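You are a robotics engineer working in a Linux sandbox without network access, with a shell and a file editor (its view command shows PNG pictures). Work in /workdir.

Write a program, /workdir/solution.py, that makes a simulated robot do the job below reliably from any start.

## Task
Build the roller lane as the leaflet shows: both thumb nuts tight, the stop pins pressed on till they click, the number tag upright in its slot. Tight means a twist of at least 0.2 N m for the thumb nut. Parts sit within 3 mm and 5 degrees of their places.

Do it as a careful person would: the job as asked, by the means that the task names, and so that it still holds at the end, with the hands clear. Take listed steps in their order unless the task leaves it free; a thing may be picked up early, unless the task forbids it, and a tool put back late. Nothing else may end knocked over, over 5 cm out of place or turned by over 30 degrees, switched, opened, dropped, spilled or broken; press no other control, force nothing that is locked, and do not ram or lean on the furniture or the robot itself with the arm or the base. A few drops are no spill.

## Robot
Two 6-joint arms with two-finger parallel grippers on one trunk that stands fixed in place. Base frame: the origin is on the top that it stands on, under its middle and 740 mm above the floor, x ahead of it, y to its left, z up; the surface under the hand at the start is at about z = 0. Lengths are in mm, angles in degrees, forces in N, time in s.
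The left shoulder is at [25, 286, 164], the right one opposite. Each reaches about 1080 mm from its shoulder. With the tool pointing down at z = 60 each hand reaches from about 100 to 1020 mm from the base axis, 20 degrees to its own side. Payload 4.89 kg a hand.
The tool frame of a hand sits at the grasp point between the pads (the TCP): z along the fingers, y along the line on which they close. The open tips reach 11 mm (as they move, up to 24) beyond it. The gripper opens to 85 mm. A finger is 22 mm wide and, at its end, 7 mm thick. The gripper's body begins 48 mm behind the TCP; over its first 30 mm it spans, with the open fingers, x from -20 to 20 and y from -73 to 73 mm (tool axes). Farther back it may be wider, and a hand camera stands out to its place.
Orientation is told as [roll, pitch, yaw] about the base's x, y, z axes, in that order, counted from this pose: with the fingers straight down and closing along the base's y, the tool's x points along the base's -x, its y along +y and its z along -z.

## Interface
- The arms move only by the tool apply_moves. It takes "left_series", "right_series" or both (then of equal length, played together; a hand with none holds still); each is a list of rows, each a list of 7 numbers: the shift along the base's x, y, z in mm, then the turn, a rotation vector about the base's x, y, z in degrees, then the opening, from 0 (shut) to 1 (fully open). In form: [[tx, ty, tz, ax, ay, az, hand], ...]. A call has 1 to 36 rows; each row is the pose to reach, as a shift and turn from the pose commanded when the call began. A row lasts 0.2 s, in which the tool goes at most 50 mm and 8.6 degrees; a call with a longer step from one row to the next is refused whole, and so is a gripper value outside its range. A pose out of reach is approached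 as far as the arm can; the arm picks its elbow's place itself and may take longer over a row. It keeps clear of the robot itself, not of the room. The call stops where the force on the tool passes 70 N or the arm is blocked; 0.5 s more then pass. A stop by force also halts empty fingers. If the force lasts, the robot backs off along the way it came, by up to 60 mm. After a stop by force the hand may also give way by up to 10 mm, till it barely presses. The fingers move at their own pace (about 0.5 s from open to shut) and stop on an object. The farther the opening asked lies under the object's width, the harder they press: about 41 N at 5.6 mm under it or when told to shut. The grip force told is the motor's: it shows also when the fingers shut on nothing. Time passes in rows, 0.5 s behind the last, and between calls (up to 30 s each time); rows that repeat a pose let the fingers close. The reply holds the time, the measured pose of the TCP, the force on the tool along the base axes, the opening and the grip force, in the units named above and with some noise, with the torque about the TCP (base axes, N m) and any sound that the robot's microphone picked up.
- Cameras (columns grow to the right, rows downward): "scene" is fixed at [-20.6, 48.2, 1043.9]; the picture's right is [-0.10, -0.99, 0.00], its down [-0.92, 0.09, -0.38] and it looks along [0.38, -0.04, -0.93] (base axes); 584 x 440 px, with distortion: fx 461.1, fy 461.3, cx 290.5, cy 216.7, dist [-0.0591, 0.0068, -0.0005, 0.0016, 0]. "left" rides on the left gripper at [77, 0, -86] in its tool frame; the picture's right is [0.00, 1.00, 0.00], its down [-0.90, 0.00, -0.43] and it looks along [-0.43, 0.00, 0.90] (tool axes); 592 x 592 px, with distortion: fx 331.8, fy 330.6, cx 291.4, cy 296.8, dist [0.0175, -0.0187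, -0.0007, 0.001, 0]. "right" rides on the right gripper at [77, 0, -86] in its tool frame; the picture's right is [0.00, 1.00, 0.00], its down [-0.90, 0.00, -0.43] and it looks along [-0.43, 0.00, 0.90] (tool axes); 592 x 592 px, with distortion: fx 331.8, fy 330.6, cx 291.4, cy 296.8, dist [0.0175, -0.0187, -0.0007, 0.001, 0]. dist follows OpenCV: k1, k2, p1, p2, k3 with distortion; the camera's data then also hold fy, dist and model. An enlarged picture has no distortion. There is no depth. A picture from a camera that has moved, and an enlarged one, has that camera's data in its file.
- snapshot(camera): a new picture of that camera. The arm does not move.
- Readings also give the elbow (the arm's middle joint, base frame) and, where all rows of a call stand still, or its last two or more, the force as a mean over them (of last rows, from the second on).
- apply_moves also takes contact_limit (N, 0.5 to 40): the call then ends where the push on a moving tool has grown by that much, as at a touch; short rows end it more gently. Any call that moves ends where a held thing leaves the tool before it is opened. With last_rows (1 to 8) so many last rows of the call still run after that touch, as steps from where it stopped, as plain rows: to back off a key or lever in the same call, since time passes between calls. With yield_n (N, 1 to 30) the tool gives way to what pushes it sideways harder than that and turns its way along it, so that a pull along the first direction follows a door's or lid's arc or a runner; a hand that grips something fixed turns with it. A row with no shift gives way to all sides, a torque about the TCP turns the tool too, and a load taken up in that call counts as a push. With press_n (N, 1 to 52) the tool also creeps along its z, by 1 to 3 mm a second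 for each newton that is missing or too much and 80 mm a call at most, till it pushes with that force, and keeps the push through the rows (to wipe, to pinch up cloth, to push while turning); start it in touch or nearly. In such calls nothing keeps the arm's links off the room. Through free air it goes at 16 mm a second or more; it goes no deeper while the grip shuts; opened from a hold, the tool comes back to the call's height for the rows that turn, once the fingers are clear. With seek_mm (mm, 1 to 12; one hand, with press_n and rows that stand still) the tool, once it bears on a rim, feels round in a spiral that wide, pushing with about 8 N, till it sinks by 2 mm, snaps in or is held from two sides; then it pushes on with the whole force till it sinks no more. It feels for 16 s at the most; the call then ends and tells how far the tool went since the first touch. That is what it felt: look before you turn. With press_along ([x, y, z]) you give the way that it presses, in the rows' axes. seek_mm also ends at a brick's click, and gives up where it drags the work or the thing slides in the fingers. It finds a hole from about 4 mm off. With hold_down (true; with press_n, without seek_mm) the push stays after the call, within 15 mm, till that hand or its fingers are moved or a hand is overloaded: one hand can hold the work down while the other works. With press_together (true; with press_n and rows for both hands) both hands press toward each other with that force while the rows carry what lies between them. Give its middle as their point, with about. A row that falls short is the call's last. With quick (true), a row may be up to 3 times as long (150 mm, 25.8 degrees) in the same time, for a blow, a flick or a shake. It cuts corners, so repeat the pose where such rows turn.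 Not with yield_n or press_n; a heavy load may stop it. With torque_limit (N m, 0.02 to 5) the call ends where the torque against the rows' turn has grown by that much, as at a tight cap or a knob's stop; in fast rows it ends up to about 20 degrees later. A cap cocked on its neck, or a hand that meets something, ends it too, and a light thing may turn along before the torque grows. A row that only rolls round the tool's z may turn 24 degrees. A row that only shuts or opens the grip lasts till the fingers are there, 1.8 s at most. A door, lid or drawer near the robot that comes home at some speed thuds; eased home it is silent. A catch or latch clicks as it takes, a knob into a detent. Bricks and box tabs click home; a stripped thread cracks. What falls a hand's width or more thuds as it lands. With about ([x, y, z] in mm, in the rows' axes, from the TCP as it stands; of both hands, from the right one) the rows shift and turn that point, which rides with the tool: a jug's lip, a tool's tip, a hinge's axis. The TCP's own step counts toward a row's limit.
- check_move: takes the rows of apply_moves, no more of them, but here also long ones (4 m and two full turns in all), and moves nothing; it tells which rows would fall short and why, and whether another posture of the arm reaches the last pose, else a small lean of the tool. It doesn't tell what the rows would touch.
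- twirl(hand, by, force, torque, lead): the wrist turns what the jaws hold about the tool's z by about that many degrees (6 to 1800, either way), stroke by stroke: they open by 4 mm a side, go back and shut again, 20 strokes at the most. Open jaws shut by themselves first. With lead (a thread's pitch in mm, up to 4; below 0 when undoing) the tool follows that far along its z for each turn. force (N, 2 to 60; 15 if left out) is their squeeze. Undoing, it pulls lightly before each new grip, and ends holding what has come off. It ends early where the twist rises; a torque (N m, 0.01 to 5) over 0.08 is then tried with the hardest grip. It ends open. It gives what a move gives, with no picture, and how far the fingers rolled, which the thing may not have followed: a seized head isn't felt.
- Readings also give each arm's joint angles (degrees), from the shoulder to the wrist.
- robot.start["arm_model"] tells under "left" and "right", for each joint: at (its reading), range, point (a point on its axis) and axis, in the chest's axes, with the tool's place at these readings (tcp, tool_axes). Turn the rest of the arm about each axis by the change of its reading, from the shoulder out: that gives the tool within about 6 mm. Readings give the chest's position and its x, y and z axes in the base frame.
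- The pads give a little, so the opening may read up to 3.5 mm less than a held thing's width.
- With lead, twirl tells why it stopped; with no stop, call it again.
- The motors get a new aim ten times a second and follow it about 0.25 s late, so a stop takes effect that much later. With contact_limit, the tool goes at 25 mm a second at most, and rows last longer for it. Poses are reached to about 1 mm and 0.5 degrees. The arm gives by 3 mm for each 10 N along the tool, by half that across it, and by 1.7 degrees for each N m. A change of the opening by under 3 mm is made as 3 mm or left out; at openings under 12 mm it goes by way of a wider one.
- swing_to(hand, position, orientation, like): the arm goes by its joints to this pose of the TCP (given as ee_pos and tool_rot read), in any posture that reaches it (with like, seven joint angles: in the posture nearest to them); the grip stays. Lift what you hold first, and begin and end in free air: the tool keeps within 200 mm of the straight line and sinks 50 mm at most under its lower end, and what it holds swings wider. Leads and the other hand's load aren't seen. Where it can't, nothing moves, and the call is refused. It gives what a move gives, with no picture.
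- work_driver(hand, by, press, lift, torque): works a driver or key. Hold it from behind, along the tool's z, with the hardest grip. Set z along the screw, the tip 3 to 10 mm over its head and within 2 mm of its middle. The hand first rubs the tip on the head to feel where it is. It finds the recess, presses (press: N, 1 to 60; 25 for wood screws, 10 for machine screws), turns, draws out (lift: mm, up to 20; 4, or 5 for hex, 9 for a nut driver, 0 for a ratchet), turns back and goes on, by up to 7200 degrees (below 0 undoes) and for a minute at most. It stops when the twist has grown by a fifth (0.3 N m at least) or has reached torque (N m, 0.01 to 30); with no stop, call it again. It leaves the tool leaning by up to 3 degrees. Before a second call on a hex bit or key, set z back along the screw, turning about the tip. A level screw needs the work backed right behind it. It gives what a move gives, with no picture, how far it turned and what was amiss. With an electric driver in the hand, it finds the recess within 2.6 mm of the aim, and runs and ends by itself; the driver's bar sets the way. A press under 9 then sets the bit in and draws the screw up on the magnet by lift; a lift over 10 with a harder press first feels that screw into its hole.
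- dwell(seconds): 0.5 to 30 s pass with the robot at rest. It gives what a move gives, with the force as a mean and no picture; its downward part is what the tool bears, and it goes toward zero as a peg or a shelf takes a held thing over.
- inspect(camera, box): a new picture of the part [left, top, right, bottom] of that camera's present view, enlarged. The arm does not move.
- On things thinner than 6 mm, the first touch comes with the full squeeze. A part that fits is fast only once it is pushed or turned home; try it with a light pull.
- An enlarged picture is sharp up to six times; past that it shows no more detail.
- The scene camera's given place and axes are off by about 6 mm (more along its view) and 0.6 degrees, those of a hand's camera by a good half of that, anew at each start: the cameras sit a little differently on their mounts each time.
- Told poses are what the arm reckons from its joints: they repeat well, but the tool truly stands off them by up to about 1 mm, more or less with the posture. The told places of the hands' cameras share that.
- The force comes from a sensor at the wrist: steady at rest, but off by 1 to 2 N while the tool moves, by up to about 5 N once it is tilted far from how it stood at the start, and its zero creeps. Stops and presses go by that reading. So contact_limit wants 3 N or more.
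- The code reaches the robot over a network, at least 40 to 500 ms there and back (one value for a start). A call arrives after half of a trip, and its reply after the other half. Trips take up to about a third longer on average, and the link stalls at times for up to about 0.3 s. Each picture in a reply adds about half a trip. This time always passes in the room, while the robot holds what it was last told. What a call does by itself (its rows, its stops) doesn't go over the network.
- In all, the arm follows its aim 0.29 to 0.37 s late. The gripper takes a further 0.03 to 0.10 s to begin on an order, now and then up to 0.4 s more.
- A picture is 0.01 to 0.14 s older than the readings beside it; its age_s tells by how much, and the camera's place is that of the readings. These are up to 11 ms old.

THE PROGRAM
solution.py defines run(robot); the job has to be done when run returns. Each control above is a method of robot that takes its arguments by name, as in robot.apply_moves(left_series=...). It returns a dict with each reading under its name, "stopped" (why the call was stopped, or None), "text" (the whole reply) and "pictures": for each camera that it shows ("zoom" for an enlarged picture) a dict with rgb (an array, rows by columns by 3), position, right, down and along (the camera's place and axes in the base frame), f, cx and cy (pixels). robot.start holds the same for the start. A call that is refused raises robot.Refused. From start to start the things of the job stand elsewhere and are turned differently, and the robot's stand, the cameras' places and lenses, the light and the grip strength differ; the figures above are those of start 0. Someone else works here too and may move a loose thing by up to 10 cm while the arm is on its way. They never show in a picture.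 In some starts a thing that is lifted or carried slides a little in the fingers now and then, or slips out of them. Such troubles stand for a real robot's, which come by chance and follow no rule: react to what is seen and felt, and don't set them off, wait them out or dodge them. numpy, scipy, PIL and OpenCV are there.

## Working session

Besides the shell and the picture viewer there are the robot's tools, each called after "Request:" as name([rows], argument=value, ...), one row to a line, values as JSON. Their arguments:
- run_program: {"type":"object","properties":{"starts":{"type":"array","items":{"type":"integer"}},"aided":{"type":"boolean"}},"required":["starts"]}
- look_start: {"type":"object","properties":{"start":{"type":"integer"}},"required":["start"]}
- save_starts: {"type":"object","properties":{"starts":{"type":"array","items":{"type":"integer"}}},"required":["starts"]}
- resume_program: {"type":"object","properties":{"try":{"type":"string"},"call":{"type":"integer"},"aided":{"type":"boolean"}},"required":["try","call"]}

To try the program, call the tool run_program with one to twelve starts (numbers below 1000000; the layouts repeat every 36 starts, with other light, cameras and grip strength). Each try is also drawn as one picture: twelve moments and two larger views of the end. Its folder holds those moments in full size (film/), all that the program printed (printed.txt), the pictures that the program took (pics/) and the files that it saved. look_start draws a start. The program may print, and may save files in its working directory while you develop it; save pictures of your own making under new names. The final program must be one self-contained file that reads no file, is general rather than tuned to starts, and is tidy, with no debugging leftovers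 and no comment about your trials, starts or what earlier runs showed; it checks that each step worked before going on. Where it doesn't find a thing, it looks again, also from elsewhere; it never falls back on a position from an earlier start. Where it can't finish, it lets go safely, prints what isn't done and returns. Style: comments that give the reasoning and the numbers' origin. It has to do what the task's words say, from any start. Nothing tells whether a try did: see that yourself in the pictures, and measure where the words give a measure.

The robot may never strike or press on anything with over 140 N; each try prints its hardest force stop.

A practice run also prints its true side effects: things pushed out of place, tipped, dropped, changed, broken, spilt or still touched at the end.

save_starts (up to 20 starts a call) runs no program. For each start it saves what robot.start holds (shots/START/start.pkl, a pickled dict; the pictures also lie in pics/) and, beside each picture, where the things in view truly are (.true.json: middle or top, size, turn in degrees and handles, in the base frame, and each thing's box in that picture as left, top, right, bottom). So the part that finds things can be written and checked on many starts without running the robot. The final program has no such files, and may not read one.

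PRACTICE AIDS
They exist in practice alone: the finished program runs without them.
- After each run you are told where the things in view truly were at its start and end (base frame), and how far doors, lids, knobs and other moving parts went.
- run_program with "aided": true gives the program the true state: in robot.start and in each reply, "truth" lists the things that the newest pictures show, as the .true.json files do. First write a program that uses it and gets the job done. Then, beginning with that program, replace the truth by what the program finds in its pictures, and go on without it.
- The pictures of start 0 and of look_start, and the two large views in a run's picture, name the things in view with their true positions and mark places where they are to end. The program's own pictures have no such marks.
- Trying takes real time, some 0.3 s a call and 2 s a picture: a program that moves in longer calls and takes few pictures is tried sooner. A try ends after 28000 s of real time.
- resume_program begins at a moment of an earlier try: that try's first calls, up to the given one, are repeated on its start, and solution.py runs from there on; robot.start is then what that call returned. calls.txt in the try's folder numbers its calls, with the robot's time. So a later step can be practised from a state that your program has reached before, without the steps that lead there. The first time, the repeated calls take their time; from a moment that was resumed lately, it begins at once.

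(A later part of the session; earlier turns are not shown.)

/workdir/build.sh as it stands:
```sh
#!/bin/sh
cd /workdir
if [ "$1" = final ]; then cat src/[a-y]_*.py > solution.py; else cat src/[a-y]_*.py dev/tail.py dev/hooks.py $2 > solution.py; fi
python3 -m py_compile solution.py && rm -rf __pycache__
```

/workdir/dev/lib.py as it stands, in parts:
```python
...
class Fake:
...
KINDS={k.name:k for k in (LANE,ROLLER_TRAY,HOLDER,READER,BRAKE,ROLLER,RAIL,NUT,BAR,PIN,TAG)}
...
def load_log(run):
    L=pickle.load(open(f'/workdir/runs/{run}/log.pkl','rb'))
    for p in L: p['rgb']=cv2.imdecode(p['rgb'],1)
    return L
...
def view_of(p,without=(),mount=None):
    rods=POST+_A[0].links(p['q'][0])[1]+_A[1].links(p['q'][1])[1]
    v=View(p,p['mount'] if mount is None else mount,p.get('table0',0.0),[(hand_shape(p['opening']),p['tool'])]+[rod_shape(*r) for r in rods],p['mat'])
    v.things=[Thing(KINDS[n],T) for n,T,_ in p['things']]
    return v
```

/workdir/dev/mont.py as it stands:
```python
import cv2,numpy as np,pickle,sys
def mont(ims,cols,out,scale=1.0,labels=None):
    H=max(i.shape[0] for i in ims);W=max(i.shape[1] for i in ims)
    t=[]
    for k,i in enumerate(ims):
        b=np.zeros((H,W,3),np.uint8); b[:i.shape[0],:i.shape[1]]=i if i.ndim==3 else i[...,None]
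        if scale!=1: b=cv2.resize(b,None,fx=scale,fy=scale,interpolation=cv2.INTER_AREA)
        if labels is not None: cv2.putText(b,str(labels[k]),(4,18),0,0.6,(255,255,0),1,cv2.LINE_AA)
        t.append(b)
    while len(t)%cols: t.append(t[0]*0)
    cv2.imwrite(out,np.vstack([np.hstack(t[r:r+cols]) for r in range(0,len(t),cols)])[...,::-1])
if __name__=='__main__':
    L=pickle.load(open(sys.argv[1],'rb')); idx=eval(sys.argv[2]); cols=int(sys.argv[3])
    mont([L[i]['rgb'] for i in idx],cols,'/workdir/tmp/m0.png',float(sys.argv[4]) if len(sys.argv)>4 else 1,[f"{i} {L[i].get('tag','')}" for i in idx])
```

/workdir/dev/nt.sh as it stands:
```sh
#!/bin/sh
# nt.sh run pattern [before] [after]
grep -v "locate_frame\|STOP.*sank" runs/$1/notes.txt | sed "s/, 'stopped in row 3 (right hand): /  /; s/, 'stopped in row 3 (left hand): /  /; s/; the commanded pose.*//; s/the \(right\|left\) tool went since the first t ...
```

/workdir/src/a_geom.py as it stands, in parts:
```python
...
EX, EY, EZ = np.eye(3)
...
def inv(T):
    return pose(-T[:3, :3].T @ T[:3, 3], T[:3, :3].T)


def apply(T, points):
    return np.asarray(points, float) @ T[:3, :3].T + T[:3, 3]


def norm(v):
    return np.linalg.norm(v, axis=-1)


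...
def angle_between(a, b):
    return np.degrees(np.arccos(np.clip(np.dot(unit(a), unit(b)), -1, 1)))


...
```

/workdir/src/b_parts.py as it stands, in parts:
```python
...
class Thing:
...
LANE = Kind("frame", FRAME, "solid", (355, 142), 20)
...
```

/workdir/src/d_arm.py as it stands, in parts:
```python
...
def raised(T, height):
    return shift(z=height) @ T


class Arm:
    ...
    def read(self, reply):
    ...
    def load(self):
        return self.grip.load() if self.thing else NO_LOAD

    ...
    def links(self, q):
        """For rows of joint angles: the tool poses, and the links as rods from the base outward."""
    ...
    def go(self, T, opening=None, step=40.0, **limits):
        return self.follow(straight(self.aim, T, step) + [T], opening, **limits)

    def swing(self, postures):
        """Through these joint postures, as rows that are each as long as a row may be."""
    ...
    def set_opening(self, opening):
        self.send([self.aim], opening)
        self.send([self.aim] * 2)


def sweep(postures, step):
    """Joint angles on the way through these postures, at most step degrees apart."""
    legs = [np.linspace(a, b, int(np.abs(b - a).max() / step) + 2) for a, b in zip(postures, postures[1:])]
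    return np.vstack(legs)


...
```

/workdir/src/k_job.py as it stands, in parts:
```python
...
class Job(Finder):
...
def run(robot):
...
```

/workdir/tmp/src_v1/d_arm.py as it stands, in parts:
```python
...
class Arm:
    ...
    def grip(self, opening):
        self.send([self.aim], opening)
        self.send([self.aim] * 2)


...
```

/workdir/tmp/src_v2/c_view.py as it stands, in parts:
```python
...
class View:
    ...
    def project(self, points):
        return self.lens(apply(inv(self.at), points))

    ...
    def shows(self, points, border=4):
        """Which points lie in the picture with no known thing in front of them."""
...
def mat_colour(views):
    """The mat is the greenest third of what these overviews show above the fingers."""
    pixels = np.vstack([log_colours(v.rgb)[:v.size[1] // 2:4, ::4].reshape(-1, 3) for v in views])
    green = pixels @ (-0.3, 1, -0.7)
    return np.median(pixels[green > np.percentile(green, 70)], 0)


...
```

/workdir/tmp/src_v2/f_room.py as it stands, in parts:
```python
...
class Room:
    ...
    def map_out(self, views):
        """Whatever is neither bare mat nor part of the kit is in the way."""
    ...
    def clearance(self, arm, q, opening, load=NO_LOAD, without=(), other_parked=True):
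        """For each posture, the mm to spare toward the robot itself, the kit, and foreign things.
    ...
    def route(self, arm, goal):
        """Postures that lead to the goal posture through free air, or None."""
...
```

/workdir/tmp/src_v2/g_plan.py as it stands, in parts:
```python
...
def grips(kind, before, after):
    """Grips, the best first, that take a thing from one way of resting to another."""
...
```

View /workdir/tmp/m0.png

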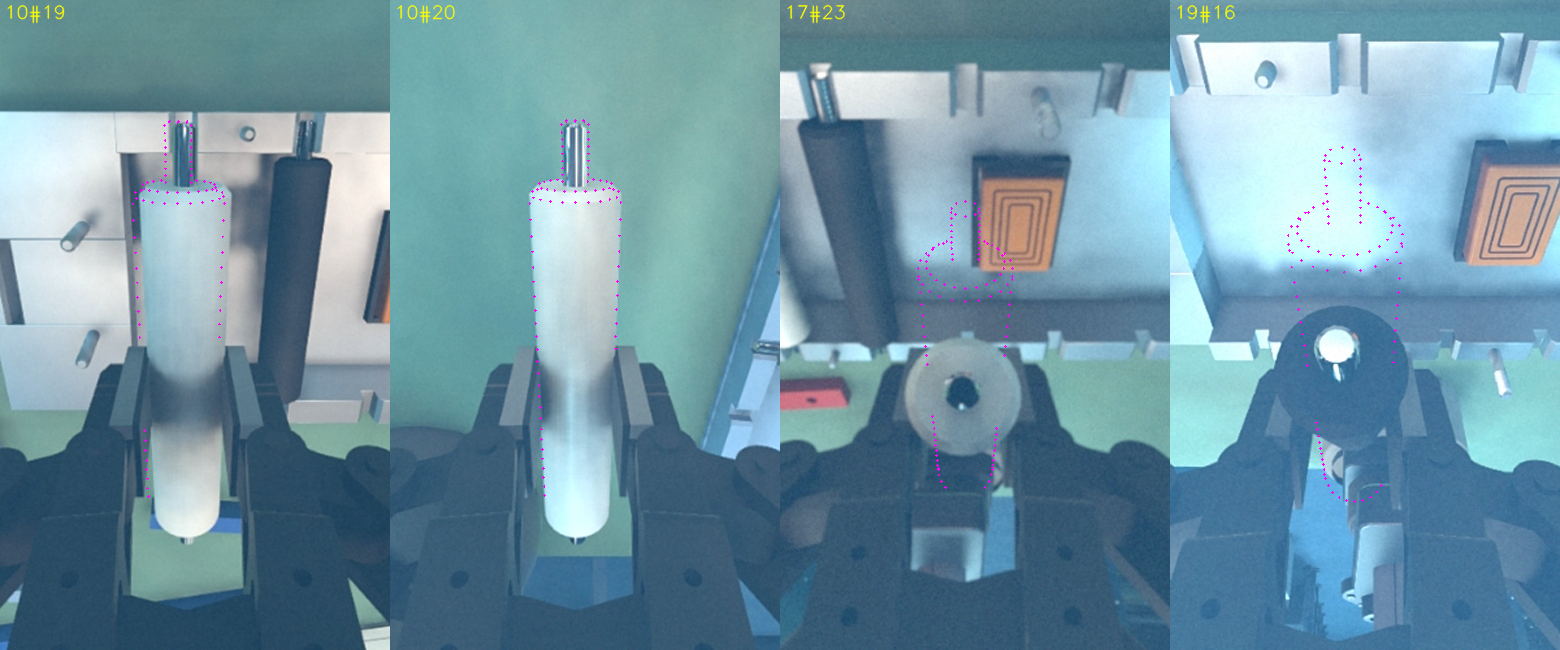

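```bash
cd /workdir && sed -n 100,112p runs/024_start17/calls.txt | cut -c1-400; dev/nt.sh 024_start17 "in_hand TROUBLE" 8 0 | head -12; sed -n 54,62p runs/024_start19/calls.txt | cut -c1-400;  dev/nt.sh 024_start19 "in_hand TROUBLE" 8 0 | head -9; grep -h survey runs/024_start1[79]/notes.txt
```

```text
100 232.2 s apply_moves
101 236.4 s apply_moves
102 237.6 s apply_moves
103 238.8 s apply_moves
104 240.7 s apply_moves
105 245.8 s apply_moves
106 250.6 s apply_moves
107 255.4 s apply_moves
108 257.3 s apply_moves
109 257.4 s snapshot
110 263.6 s apply_moves
111 266.7 s apply_moves
112 267.9 s apply_moves
  [88 208s] in_hand #20 [0.75, 0.74, 0.75] [-0.44 -0.21 -0.43  0.24 -0.1  -0.16] err [-0.5  0.3  0.2]
  [91 215s] lower proud 0.01 off [ 0.69 -0.31] deg 0.21 touch 0N
  [95 219s] put #21 [(0.54, array([-0. ,  0.2,  0.3,  0.2])), (0.54, array([-0. ,  0.2,  0.3,  0.2]))]
  [95 219s] choose ===== lane roller right cost 3.02 tilt 20  
  [98 229s] locate #22 True roller tray [0.67, 0.67] 
  [98 229s] locate #22 True lane roller [0.67, 0.79, 0.8] err [ 0.4 -0.1 -1. ]
  [101 236s] lower proud -0.17 off [-0.21 -0.17] deg 0.18 
  [104 241s] pick opening 21.8 grip 31.9
  [109 257s] in_hand TROUBLE it doesn't show in the fingers as it should
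  [109 257s] put TROUBLE it doesn't show in the fingers as it should
  [113 268s] in_hand TROUBLE it doesn't show in the fingers as it should
54 128.4 s apply_moves
55 129.7 s apply_moves
56 131.5 s apply_moves
57 136.5 s apply_moves
58 141.4 s apply_moves
59 144.8 s apply_moves
60 144.9 s snapshot
61 151.0 s apply_moves
62 155.9 s apply_moves
  [40 101s] in_hand #13 [0.9, 0.9, 0.9] [ 0.19  0.39  0.11  0.11 -0.   -0.08] err [-0.1  0.2 -0.2]
  [43 107s] lower proud 0.74 off [0.67 0.27] deg 0.11 touch 1N
  [47 112s] put #14 [(0.87, array([-0.6,  0.5,  0.1,  0.3])), (0.87, array([-0.6,  0.5,  0.1,  0.3]))]
  [47 112s] choose ===== brake roller right cost 4.09 tilt 20  
  [50 120s] locate #15 True roller tray [0.28, 0.69] 
  [50 120s] locate #15 True brake roller [0.69, 0.73, 0.73] err [-0.4  0.  -0.7]
  [53 127s] lower proud -0.21 off [-0.66 -0.57] deg 0.22 
  [56 132s] pick opening 21.4 grip 43.2
  [60 145s] in_hand TROUBLE it doesn't show in the fingers as it should
  [19 37s] survey [-130, -165] 630.0 cpu 20
  [19 37s] survey [-130, -165] 685.0 cpu 20
```

```bash
cd /workdir && cat >> dev/lib.py <<'E'
def job_of(run,i,L=None):
    """a Job in the state of picture i of a run"""
    L=L or load_log(run); s=int(run.split('start')[1]); J=Job(Fake(s%36)); V=[]
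    first=list(itertools.takewhile(lambda p:p['tag']=='overviews',L))
    for p in first:
        v=view_of(p); v.hand=p['hand']; v.things=J.things; V.append(v)
    for a in J.arms:
        a.mat=mat_colour([v for v in V if v.hand==a.name])
        for v in V:
            if v.hand==a.name: v.mat=a.mat
    J.things[:]=[Thing(KINDS[n],T) for n,T,_ in L[len(first)]['things']]
    J.room.map_out(V); J.first=V; set_state(J,L[i]); return J
def set_state(J,p):
    for t,(n,T,pl) in zip(J.things,p['things']): t.at,t.placed,t.lost=T.copy(),pl,False
    for k in p['lost']: J.things[k].lost=True
    J.frame=next(t for t in J.things if t.kind is LANE)
    for a,q in zip(J.arms,p['q']):
        a.q=q; a.at=a.aim=a.links(q)[0][0]; a.thing=None
        if a.name==p['hand']: J.arm=a; a.at=a.aim=p['tool']; a.opening=a.asked=p['opening']; a.mount_error=p['mount']; a.table=p['table0']
def jview(J,p):
    v=view_of(p); v.things=J.things; v.log=p; return v
E
cat > dev/t17.py <<'E'
exec(open('/workdir/dev/lib.py').read())
for run,i in(('024_start17',22),('024_start19',15)):
    L=load_log(run); J=job_of(run,i,L); a=J.arm; th=J.things[L[i+1]['held'][0]]
    goal=L[i+1]['q'][1]; print('from',a.q,'to',goal)
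    held=inv(L[i+1]['tool'])@L[i+1]['things'][L[i+1]['held'][0]][1]
    a.thing=th; a.grip=grips(th.kind,th.kind.rests[0],th.kind.rests[0])[0]; a.grip.tool=inv(held); a.asked=0
    way=J.room.route(a,goal); print(np.array(way))
    q=sweep([a.q,*way],8); tools,rods=a.links(q); sp=J.room.clearance(a,q,0,a.load,other_parked=False)
    for k in range(0,len(q),2): print(q[k].round(),tools[k,:3,3].round(),tools[k,:3,2].round(2),sp[k].round())
    q=sweep([a.q,goal],8); print('direct',J.room.clearance(a,q,0,a.load,other_parked=False).min(0))
E
python3 dev/t17.py
```

```text
from [-52.4 -36.4 147.7  94.7 101.1 147.6] to [  43.5    2.8  120.2  108.3   76.5 -138. ]
[[ -52.4   -37.58  109.31   55.13  101.1   147.6 ]
 [  43.5    -5.54   90.64   70.4    76.5  -138.  ]
 [  43.5     2.8   120.2   108.3    76.5  -138.  ]]
[-52. -36. 148.  95. 101. 148.] [ 215. -478.  108.] [-0.32  0.1  -0.94] [ -1.  52. 123.]
[-52. -37. 132.  79. 101. 148.] [ 229. -496.  210.] [-0.32  0.1  -0.94] [ 11. 183. 176.]
[-52. -37. 117.  63. 101. 148.] [ 224. -490.  316.] [-0.32  0.1  -0.94] [ 61. 288. 173.]
[-52. -38. 109.  55. 101. 148.] [ 215. -478.  368.] [-0.32  0.1  -0.94] [ 67. 340. 183.]
[-47. -36. 108.  56. 100. 132.] [ 233. -469.  370.] [-0.31  0.09 -0.95] [ 68. 340. 190.]
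[-42. -34. 107.  57.  98. 116.] [ 250. -457.  372.] [-0.31  0.08 -0.95] [ 69. 338. 212.]
[-36. -32. 106.  58.  97. 100.] [ 266. -442.  373.] [-0.3   0.07 -0.95] [ 69. 335. 235.]
[-31. -30. 105.  59.  96.  84.] [ 281. -425.  375.] [-0.29  0.06 -0.96] [ 69. 331. 231.]
[-26. -29. 104.  59.  94.  68.] [ 295. -405.  376.] [-0.28  0.05 -0.96] [ 69. 326. 219.]
[-20. -27. 103.  60.  93.  52.] [ 307. -382.  377.] [-0.28  0.05 -0.96] [ 69. 322. 208.]
[-15. -25. 102.  61.  92.  37.] [ 317. -357.  377.] [-0.27  0.05 -0.96] [ 69. 318. 198.]
[-10. -23. 101.  62.  90.  21.] [ 324. -330.  378.] [-0.27  0.04 -0.96] [ 69. 316. 186.]
[ -4. -22. 100.  63.  89.   5.] [ 329. -302.  378.] [-0.27  0.04 -0.96] [ 69. 315. 140.]
[  1. -20.  99.  64.  87. -11.] [ 330. -271.  378.] [-0.27  0.04 -0.96] [ 69. 316.  98.]
[  6. -18.  98.  64.  86. -27.] [ 329. -239.  378.] [-0.27  0.04 -0.96] [ 69. 318.  73.]
[ 12. -16.  97.  65.  85. -43.] [ 323. -207.  377.] [-0.28  0.04 -0.96] [ 68. 322.  89.]
[ 17. -14.  96.  66.  83. -59.] [ 314. -174.  376.] [-0.28  0.04 -0.96] [ 68. 326. 120.]
[ 22. -13.  95.  67.  82. -75.] [ 301. -140.  375.] [-0.29  0.03 -0.96] [ 68. 331. 140.]
[ 28. -11.  94.  68.  81. -90.] [ 284. -108.  374.] [-0.3   0.03 -0.95] [ 68. 335. 142.]
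[  33.   -9.   93.   69.   79. -106.] [263. -75. 372.] [-0.31  0.02 -0.95] [ 68. 338. 151.]
[  38.   -7.   92.   70.   78. -122.] [238. -45. 370.] [-0.33  0.01 -0.95] [ 68. 340. 179.]
[  44.   -6.   91.   70.   76. -138.] [209. -16. 368.] [-0.34 -0.   -0.94] [ 68. 340. 220.]
[  44.   -4.   97.   78.   76. -138.] [219.  -7. 317.] [-0.34 -0.   -0.94] [ 68. 289. 187.]
[  44.   -1.  108.   93.   76. -138.] [224.  -2. 216.] [-0.34 -0.   -0.94] [ 68. 188. 141.]
[  44.    3.  120.  108.   76. -138.] [209. -16. 122.] [-0.34 -0.   -0.94] [ 68.  34. 106.]
direct [-1.09 30.45 24.44]
from [-42.  -34.1 147.1  96.2 101.2 147.4] to [  49.8    7.6  115.2  109.1   75.2 -133.9]
[[  49.8    7.6  115.2  109.1   75.2 -133.9]]
[-42. -34. 147.  96. 101. 147.] [ 229. -456.  107.] [-0.34  0.05 -0.94] [  7.  51. 134.]
[-37. -32. 145.  97. 100. 132.] [ 246. -444.  112.] [-0.33  0.03 -0.94] [ 26.  52. 155.]
[-32. -29. 144.  98.  98. 116.] [ 262. -429.  116.] [-0.31  0.02 -0.95] [ 50.  55. 175.]
[-27. -27. 142.  98.  97. 101.] [ 278. -412.  120.] [-0.3   0.02 -0.95] [ 63.  56. 194.]
[-22. -25. 140.  99.  95.  85.] [ 292. -393.  124.] [-0.29  0.01 -0.96] [ 69.  51. 198.]
[-16. -23. 138. 100.  94.  69.] [ 304. -370.  127.] [-0.28  0.01 -0.96] [ 69.  46. 207.]
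[-11. -20. 136. 100.  93.  54.] [ 315. -346.  130.] [-0.27  0.01 -0.96] [ 69.  52. 180.]
[ -6. -18. 135. 101.  91.  38.] [ 323. -319.  132.] [-0.27  0.01 -0.96] [ 69.  60. 163.]
[ -1. -16. 133. 102.  90.  22.] [ 329. -290.  133.] [-0.27  0.01 -0.96] [ 69.  66. 141.]
[  4. -13. 131. 103.  88.   7.] [ 332. -260.  135.] [-0.26  0.01 -0.96] [ 69.  70. 112.]
[  9. -11. 129. 103.  87.  -9.] [ 331. -228.  135.] [-0.27  0.02 -0.96] [ 69.  74. 110.]
[ 14.  -9. 128. 104.  85. -25.] [ 327. -195.  135.] [-0.27  0.02 -0.96] [ 68.  77. 120.]
[ 19.  -6. 126. 105.  84. -40.] [ 319. -161.  135.] [-0.27  0.02 -0.96] [ 68.  80. 144.]
[ 24.  -4. 124. 106.  82. -56.] [ 307. -127.  134.] [-0.28  0.02 -0.96] [ 68.  64. 149.]
[ 29.  -2. 122. 106.  81. -71.] [291. -92. 133.] [-0.29  0.02 -0.96] [ 68.  30. 163.]
[ 34.   1. 121. 107.  80. -87.] [271. -59. 131.] [-0.3   0.01 -0.95] [ 68.  31. 182.]
[  40.    3.  119.  108.   78. -103.] [247. -27. 128.] [-0.31  0.01 -0.95] [ 68.  35. 179.]
[  45.    5.  117.  108.   77. -118.] [219.   4. 125.] [-0.33  0.   -0.94] [ 68.  40. 192.]
[  50.    8.  115.  109.   75. -134.] [186.  33. 122.] [-0.34 -0.01 -0.94] [ 68.  39. 192.]
direct [  6.83  26.87 108.26]
```

```bash
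cd /workdir && cat > dev/e10.py <<'E'
def run(robot):
    arm=Arm(robot,'right'); arm.asked=0
    way=np.array([[-52.4,-37.58,109.31,55.13,101.1,147.6],[43.5,-5.54,90.64,70.4,76.5,-138],[43.5,2.8,120.2,108.3,76.5,-138]])
    q=sweep([arm.q,*way],0.5); ims=[]
    def tell(k):
        r=robot.snapshot(camera='right'); t=min([t for t in r['truth'] if 'roller' in t['name']],key=lambda t:norm(arm.at[:3,3]-t['centre']))
        print(k,arm.q.round(),apply(inv(arm.at),t['centre']).round(1),t['foot_top_z'][1]-t['foot_top_z'][0],arm.force,arm.opening); ims.append(r['pictures']['right']['rgb'][100:560,196:396])
    tell(0)
    for k in np.linspace(0,len(q)-1,9)[1:].astype(int): arm.swing([q[k]]); tell(k)
    cv2.imwrite('strip.png',np.hstack(ims)[...,::-1])
E
./build.sh x dev/e10.py
```

```text
(no output)
```

Request:
resume_program(try="024_start17", call=104, aided=true)

```text
start 17: the program crashed; ended at 241 s after 0 calls; force stops 0; side effects: rl roller6 is still touched; picture: runs/025_start17/film.png
truly, at the start (base frame, mm): lane frame middle [201.0, -12.0, 33.0], turned -90.0 degrees; tag reader middle [438.0, 357.0, 8.0], turned -62.0 degrees; lane roller middle [273.0, -277.0, 24.0], turned -108.0 degrees; brake roller middle [221.0, -437.0, 24.0], turned -108.0 degrees; lane roller middle [260.0, -317.0, 24.0], turned -108.0 degrees; lane roller middle [247.0, -357.0, 24.0], turned -108.0 degrees; lane roller middle [234.0, -397.0, 24.0], turned -108.0 degrees; lane roller middle [208.0, -477.0, 24.0], turned -108.0 degrees; guide rail middle [301.0, 28.0, 7.0], turned -89.0 degrees; guide rail middle [355.0, 84.0, 7.0], turned -84.0 degrees; stop bar middle [45.0, 121.0, 6.0], turned 5.0 degrees; number tag middle [180.0, 267.0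, 24.0], turned -26.0 degrees; thumb nut middle [299.0, 250.0, 9.0], turned 53.0 degrees; stop pin middle [364.0, 431.0, 11.0], turned -75.0 degrees; thumb nut middle [204.0, 335.0, 9.0], turned -50.0 degrees; stop pin middle [190.0, 209.0, 11.0], turned 25.0 degrees
truly, at the end (base frame, mm): lane frame middle [201.0, -12.0, 33.0], turned -90.0 degrees; tag reader middle [202.0, -40.0, 15.0], turned 90.0 degrees; lane roller middle [202.0, 75.0, 35.0], turned -90.0 degrees; brake roller middle [200.0, 29.0, 35.0], turned -90.0 degrees; lane roller middle [260.0, -316.0, 24.0], turned -108.0 degrees; lane roller middle [247.0, -356.0, 24.0], turned -108.0 degrees; lane roller middle [234.0, -396.0, 24.0], turned -108.0 degrees; lane roller middle [207.0, -476.0, 94.0], turned -115.0 degrees; guide rail middle [301.0, 28.0, 7.0], turned -89.0 degrees; guide rail middle [355.0, 84.0, 7.0], turned -84.0 degrees; stop bar middle [45.0, 121.0, 6.0], turned 5.0 degrees; number tag middle [180.0, 267.0, 24.0], turned -26.0 degrees; thumb nut middle [299.0, 250.0, 9.0], turned 53.0 degrees; stop pin middle [364.0, 431.0, 11.0], turned -75.0 degrees; thumb nut middle [204.0, 335.0, 9.0], turned -50.0 degrees; stop pin middle [190.0, 209.0, 11.0], turned 25.0 degrees
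Traceback (most recent call last):
  File "solution.py", line 1820, in run
    arm=Arm(robot,'right'); arm.asked=0
  File "solution.py", line 745, in __init__
    self.camera = inv(self.at) @ View(robot.start["pictures"][name]).told
                                      ~~~~~~~~~~~~~~~~~~~~~~~^^^^^^
KeyError: 'right'
```

```bash
cd /workdir && cat > dev/e10.py <<'E'
def run(robot):
    robot.start['pictures']=robot.snapshot(camera='right')['pictures']
    arm=Arm(robot,'right'); ims=[]
    def tell(k):
        r=robot.snapshot(camera='right'); t=min([t for t in r['truth'] if 'roller' in t['name']],key=lambda t:norm(arm.at[:3,3]-t['centre']))
        print(k,arm.at[:3,3],arm.at[:3,2],t['centre'],t['foot_top_z'],arm.force,arm.torque,arm.opening); ims.append(r['pictures']['right']['rgb'][60:560,176:416])
    tell(0); arm.set_opening(0); tell(1)
    for k in (3,5,10,20,30): arm.go(raised(arm.aim,k),step=20); tell(k)
    cv2.imwrite('strip.png',np.hstack(ims)[...,::-1])
E
./build.sh x dev/e10.py
```

```text
(no output)
```

Request:
resume_program(try="024_start17", call=101, aided=true)

```text
start 17: the program ran to its end; ended at 247 s after 15 calls; force stops 0; side effects: rl roller6 is still touched; picture: runs/026_start17/film.png
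truly, at the start (base frame, mm): lane frame middle [201.0, -12.0, 33.0], turned -90.0 degrees; tag reader middle [438.0, 357.0, 8.0], turned -62.0 degrees; lane roller middle [273.0, -277.0, 24.0], turned -108.0 degrees; brake roller middle [221.0, -437.0, 24.0], turned -108.0 degrees; lane roller middle [260.0, -317.0, 24.0], turned -108.0 degrees; lane roller middle [247.0, -357.0, 24.0], turned -108.0 degrees; lane roller middle [234.0, -397.0, 24.0], turned -108.0 degrees; lane roller middle [208.0, -477.0, 24.0], turned -108.0 degrees; guide rail middle [301.0, 28.0, 7.0], turned -89.0 degrees; guide rail middle [355.0, 84.0, 7.0], turned -84.0 degrees; stop bar middle [45.0, 121.0, 6.0], turned 5.0 degrees; number tag middle [180.0, 267.0, 24.0], turned -26.0 degrees; thumb nut middle [299.0, 250.0, 9.0], turned 53.0 degrees; stop pin middle [364.0, 431.0, 11.0], turned -75.0 degrees; thumb nut middle [204.0, 335.0, 9.0], turned -50.0 degrees; stop pin middle [190.0, 209.0, 11.0], turned 25.0 degrees
truly, at the end (base frame, mm): lane frame middle [201.0, -12.0, 33.0], turned -90.0 degrees; tag reader middle [202.0, -40.0, 15.0], turned 90.0 degrees; lane roller middle [202.0, 75.0, 35.0], turned -90.0 degrees; brake roller middle [200.0, 29.0, 35.0], turned -90.0 degrees; lane roller middle [260.0, -316.0, 24.0], turned -108.0 degrees; lane roller middle [247.0, -356.0, 24.0], turned -108.0 degrees; lane roller middle [234.0, -396.0, 24.0], turned -108.0 degrees; lane roller middle [207.0, -476.0, 93.0], turned -115.0 degrees; guide rail middle [301.0, 28.0, 7.0], turned -89.0 degrees; guide rail middle [355.0, 84.0, 7.0], turned -84.0 degrees; stop bar middle [45.0, 121.0, 6.0], turned 5.0 degrees; number tag middle [180.0, 267.0, 24.0], turned -26.0 degrees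; thumb nut middle [299.0, 250.0, 9.0], turned 53.0 degrees; stop pin middle [364.0, 431.0, 11.0], turned -75.0 degrees; thumb nut middle [204.0, 335.0, 9.0], turned -50.0 degrees; stop pin middle [190.0, 209.0, 11.0], turned 25.0 degrees
0 [ 216.  -479.1   38.9] [-0.32  0.11 -0.94] [208.0, -476.0, 24.0] [10.0, 37.0] [ 2.  -0.6  0. ] [ 0.12  0.24 -0.02] 29.6
1 [ 216.1 -479.1   39. ] [-0.32  0.11 -0.94] [208.0, -476.0, 24.0] [10.0, 37.0] [1.7 0.1 1.7] [0.05 0.16 0.01] 21.8
3 [ 216.1 -478.8   42.3] [-0.32  0.11 -0.94] [208.0, -476.0, 27.0] [13.0, 40.0] [ 2.  -0.7 -1.3] [ 0.12  0.29 -0.02] 21.8
5 [ 216.2 -478.9   46.8] [-0.32  0.11 -0.94] [208.0, -476.0, 32.0] [18.0, 45.0] [ 1.8 -0.9 -0.8] [ 0.15  0.24 -0.05] 21.8
10 [ 215.7 -478.7   55.7] [-0.32  0.1  -0.94] [207.0, -476.0, 41.0] [18.0, 63.0] [ 1.2 -1.9 -6.2] [ 0.03 -0.18  0.  ] 21.8
20 [ 215.6 -478.4   75.4] [-0.32  0.1  -0.94] [206.0, -475.0, 62.0] [19.0, 104.0] [ 0.7 -0.8 -6.3] [-0.09 -0.12  0.01] 21.8
30 [ 215.9 -478.6  106.9] [-0.32  0.1  -0.94] [207.0, -476.0, 93.0] [46.0, 140.0] [ 2.4 -1.2 -1.3] [ 0.09  0.16 -0.05] 21.8
```

View /workdir/runs/026_start17/strip.png

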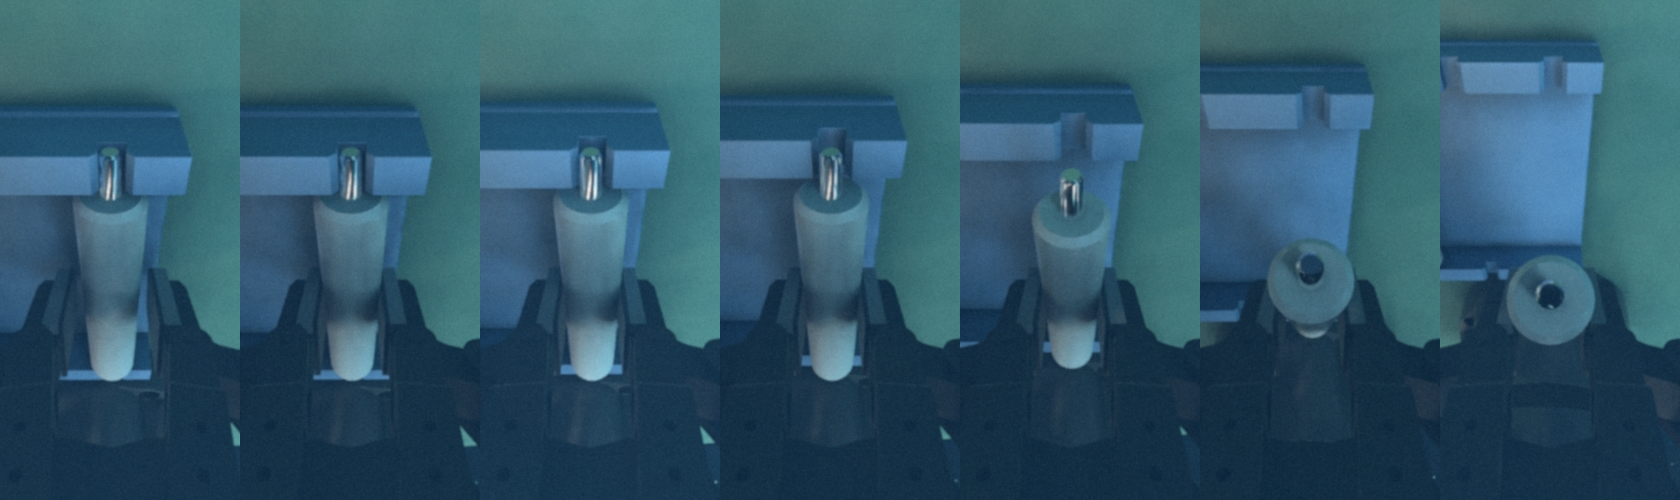

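```bash
cd /workdir && ls runs/026_start17 runs/026_start17/film; python3 - <<'E'
exec(open('/workdir/dev/lib.py').read())
ims=[]
for run in('024_start17','024_start19'):
    L=load_log(run); tray=[T for n,T,_ in L[8]['things'] if n=='roller tray'][0]
    for p in L[:7]:
        v=view_of(p); c=apply(tray,(80,0,20)); u=v.project(c[None])[0]
        if v.shows(c[None])[0] and p['hand']=='right':
            x,y=np.clip(u.round().astype(int),90,502); im=p['rgb'][y-90:y+90,x-90:x+90]
            ims.append(cv2.resize((np.clip(im/np.percentile(im,99),0,1)**.7*255).astype(np.uint8),None,fx=2.5,fy=2.5,interpolation=cv2.INTER_CUBIC))
mont(ims,4,'/workdir/tmp/m0.png')
E
```

```text
runs/026_start17:
calls.txt
film
film.png
pics
printed.txt
solution.py
strip.png

runs/026_start17/film:
00_0s.png
01_14s.png
02_34s.png
03_69s.png
04_87s.png
05_103s.png
06_129s.png
07_146s.png
08_170s.png
09_190s.png
10_225s.png
11_247s.png
```

View /workdir/tmp/m0.png

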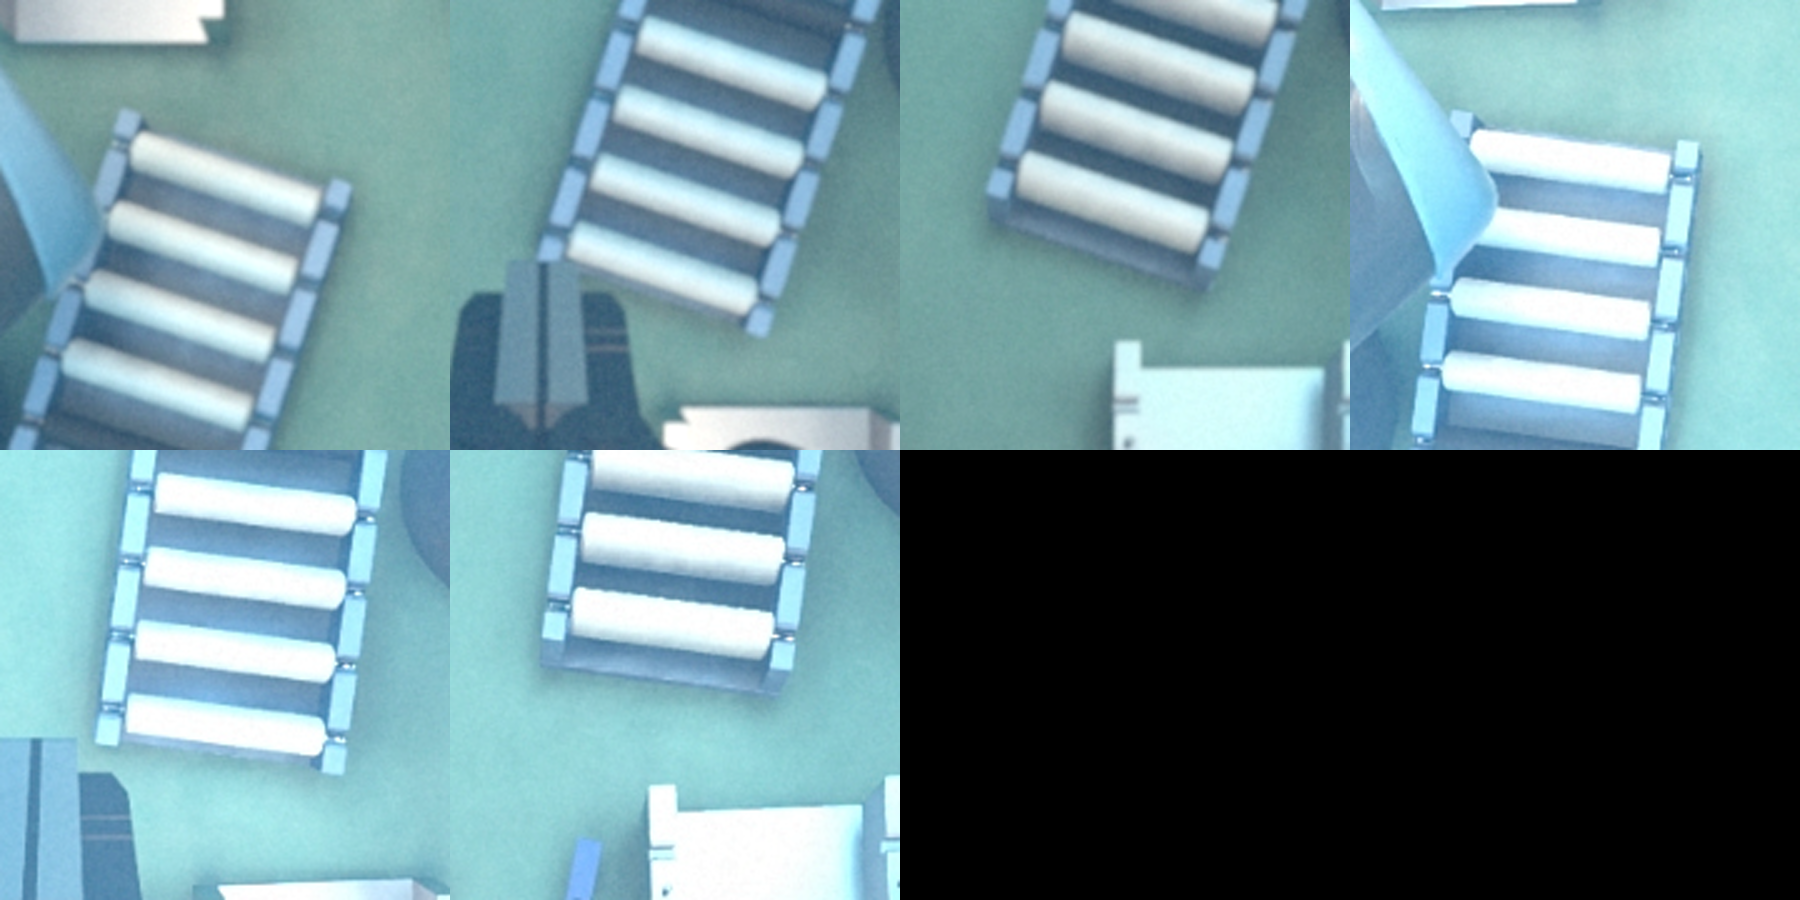

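View /workdir/runs/026_start17/film/11_247s.png

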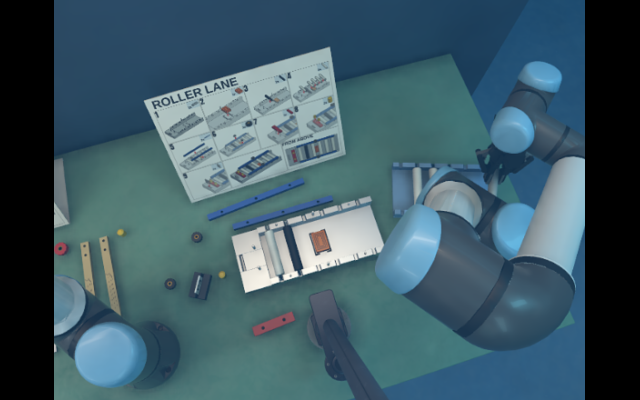

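```bash
cd /workdir && cat > dev/t18.py <<'E'
exec(open('/workdir/dev/lib.py').read())
rows=[]
for f in sorted(glob.glob('/workdir/runs/02[34]_*/log.pkl')):
    L=pickle.load(open(f,'rb'))
    for p,n in zip(L,L[1:]):
        if p['tag']=='pick' and n['held'] and 'roller' in n['things'][n['held'][0]][0]:
            T=p['things'][n['held'][0]][1]
            if T[2,3]<20: continue
            e=min(apply(T,[(0,69,0),(0,-69,0)]),key=lambda e:e[0]); q=p['q'][p['hand']=='right']
            t=min([t for t in n['truth'] if 'roller' in t['name']],key=lambda t:norm(n['tool'][:3,3]-t['centre']))
            rows.append((round(norm(e[:2]-(25,-286))),f.split('/')[-2][-7:],p['hand'][0],round(angle_between(p['tool'][:3,2],-EZ)),e[:2].round(),q[:3].round(),t['foot_top_z'][1]-t['foot_top_z'][0]))
for r in sorted(rows,key=lambda r:r[0]):
    if r[0]<225 or r[3]>15 or r[-1]>33: print(*r)
E
python3 dev/t18.py
```

```text
117 start14 r 20 [ 139. -312.] [ 12. -27. 144.] 27.0
147 start19 r 30 [ 169. -315.] [-11. -18. 139.] 27.0
148 start14 r 20 [ 159. -348.] [  3. -28. 144.] 27.0
150 start19 r 20 [ 175. -273.] [ -2. -24. 142.] 27.0
156 start19 r 20 [ 164. -356.] [-21. -32. 146.] 27.0
164 start17 r 30 [ 182. -335.] [-21. -19. 140.] 27.0
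169 start17 r 20 [ 168. -375.] [-32. -33. 146.] 27.0
170 start17 r 20 [ 195. -295.] [-12. -25. 142.] 27.0
175 start19 r 20 [ 159. -398.] [-31. -34. 146.] 27.0
183 start14 r 20 [ 179. -385.] [ -5. -28. 144.] 27.0
186 start17 r 0 [ 209. -256.] [  2. -34. 149.] 27.0
187 start17 r 20 [ 159. -417.] [-42. -35. 147.] 74.0
197 start12 l 0 [ 214. -342.] [64. 48. 57.] 27.0
197 _start6 r 0 [ 220. -261.] [  7. -28. 146.] 28.0
198 _start6 r 0 [ 223. -303.] [ -3. -32. 148.] 28.0
199 start12 l 0 [ 223. -297.] [62. 42. 67.] 27.0
205 start15 r 10 [ 224. -338.] [-13. -27. 144.] 27.0
205 start17 r 20 [ 142. -454.] [-52. -36. 148.] 93.0
205 start19 r 20 [ 154. -445.] [-42. -34. 147.] 82.0
207 _start1 r 0 [ 229. -321.] [-11. -34. 149.] 27.0
208 _start1 r 0 [ 233. -281.] [ -1. -29. 147.] 28.0
209 start12 l 10 [ 232. -260.] [63. 36. 81.] 28.0
209 _start6 r 10 [ 226. -345.] [-11. -26. 144.] 27.0
214 _start1 r 10 [ 225. -363.] [-20. -29. 145.] 27.0
215 start15 r 10 [ 218. -380.] [-23. -30. 146.] 26.0
218 _start1 r 0 [ 238. -240.] [  8. -23. 144.] 26.0
222 start14 r 10 [ 200. -422.] [-20. -37. 149.] 27.0
227 _start6 r 10 [ 228. -387.] [-20. -27. 144.] 34.0
230 start19 r 20 [ 147. -481.] [-50. -33. 147.] 27.0
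```

```bash
cd /workdir && python3 - <<'E'
exec(open('/workdir/dev/lib.py').read())
ims=[];lab=[]
for run in('024_start17','024_start19'):
    L=load_log(run)
    for i,p in enumerate(L[:30]):
        v=view_of(p); c=np.array([125,-430,30.]); u=v.project(c[None])[0]
        if v.shows(c[None],30)[0] and p['hand']=='right':
            x,y=np.clip(u.round().astype(int),110,482); im=p['rgb'][y-110:y+110,x-110:x+110].copy()
            im=cv2.resize((np.clip(im/np.percentile(im,99),0,1)**.7*255).astype(np.uint8),None,fx=1.8,fy=1.8,interpolation=cv2.INTER_CUBIC)
            cv2.circle(im,tuple(((u-(x-110,y-110))*1.8).astype(int).tolist()),4,(255,0,0),-1)
            ims.append(im); lab.append(f'{run[-2:]} {i}')
print(lab); mont(ims[:8],4,'/workdir/tmp/m0.png',1,lab)
E
```

```text
[]Traceback (most recent call last):
  File "<stdin>", line 12, in <module>
  File "/workdir/dev/mont.py", line 3, in mont
    H=max(i.shape[0] for i in ims);W=max(i.shape[1] for i in ims)
ValueError: max() iterable argument is empty
```

View /workdir/tmp/m0.png

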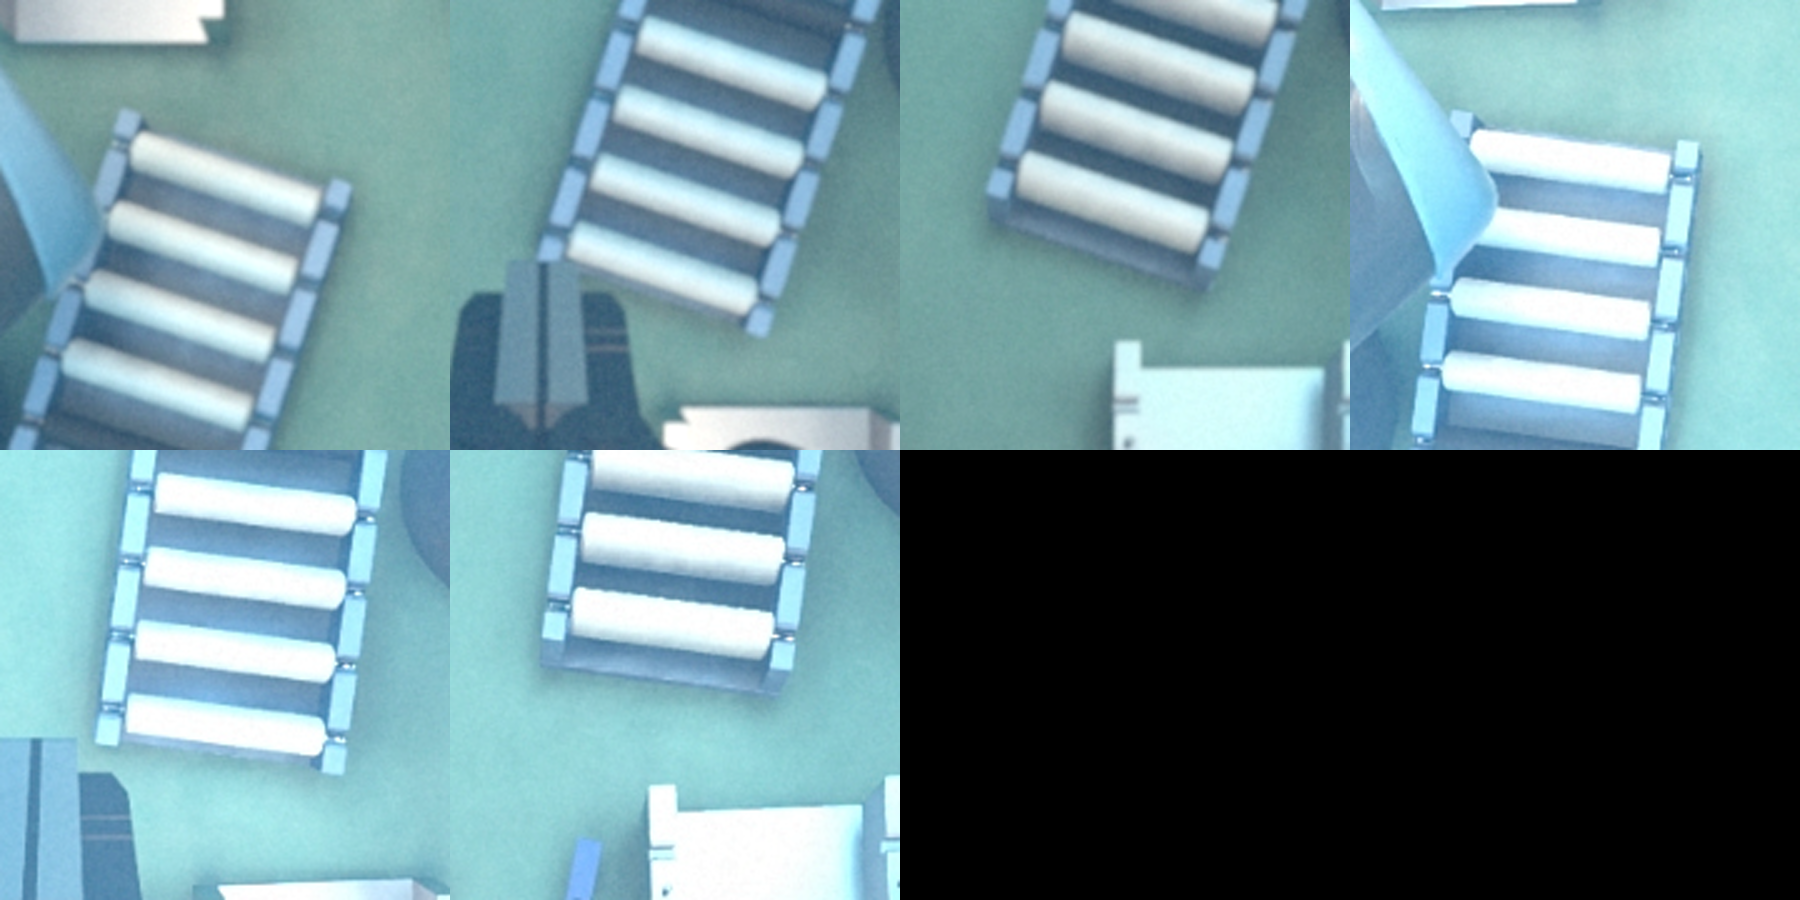

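```bash
cd /workdir && python3 - <<'E'
exec(open('/workdir/dev/lib.py').read())
ims=[];lab=[]
for run in('024_start17','024_start19'):
    L=load_log(run)
    for i,p in enumerate(L[:8]):
        v=view_of(p); c=np.array([125,-430,30.]); u=v.project(c[None])[0]
        if (u>10).all() and (u<580).all() and p['hand']=='right':
            x,y=np.clip(u.round().astype(int),110,482); im=p['rgb'][y-110:y+110,x-110:x+110].copy()
            im=cv2.resize((np.clip(im/np.percentile(im,99),0,1)**.7*255).astype(np.uint8),None,fx=1.8,fy=1.8,interpolation=cv2.INTER_CUBIC)
            cv2.circle(im,tuple(((u-(x-110,y-110))*1.8).astype(int).tolist()),4,(255,0,0),-1)
            ims.append(im); lab.append(f'{run[-2:]} {i}')
print(lab); mont(ims[:8],4,'/workdir/tmp/m0.png',1,lab)
E
```

```text
['17 4', '17 5', '19 4', '19 5']
```

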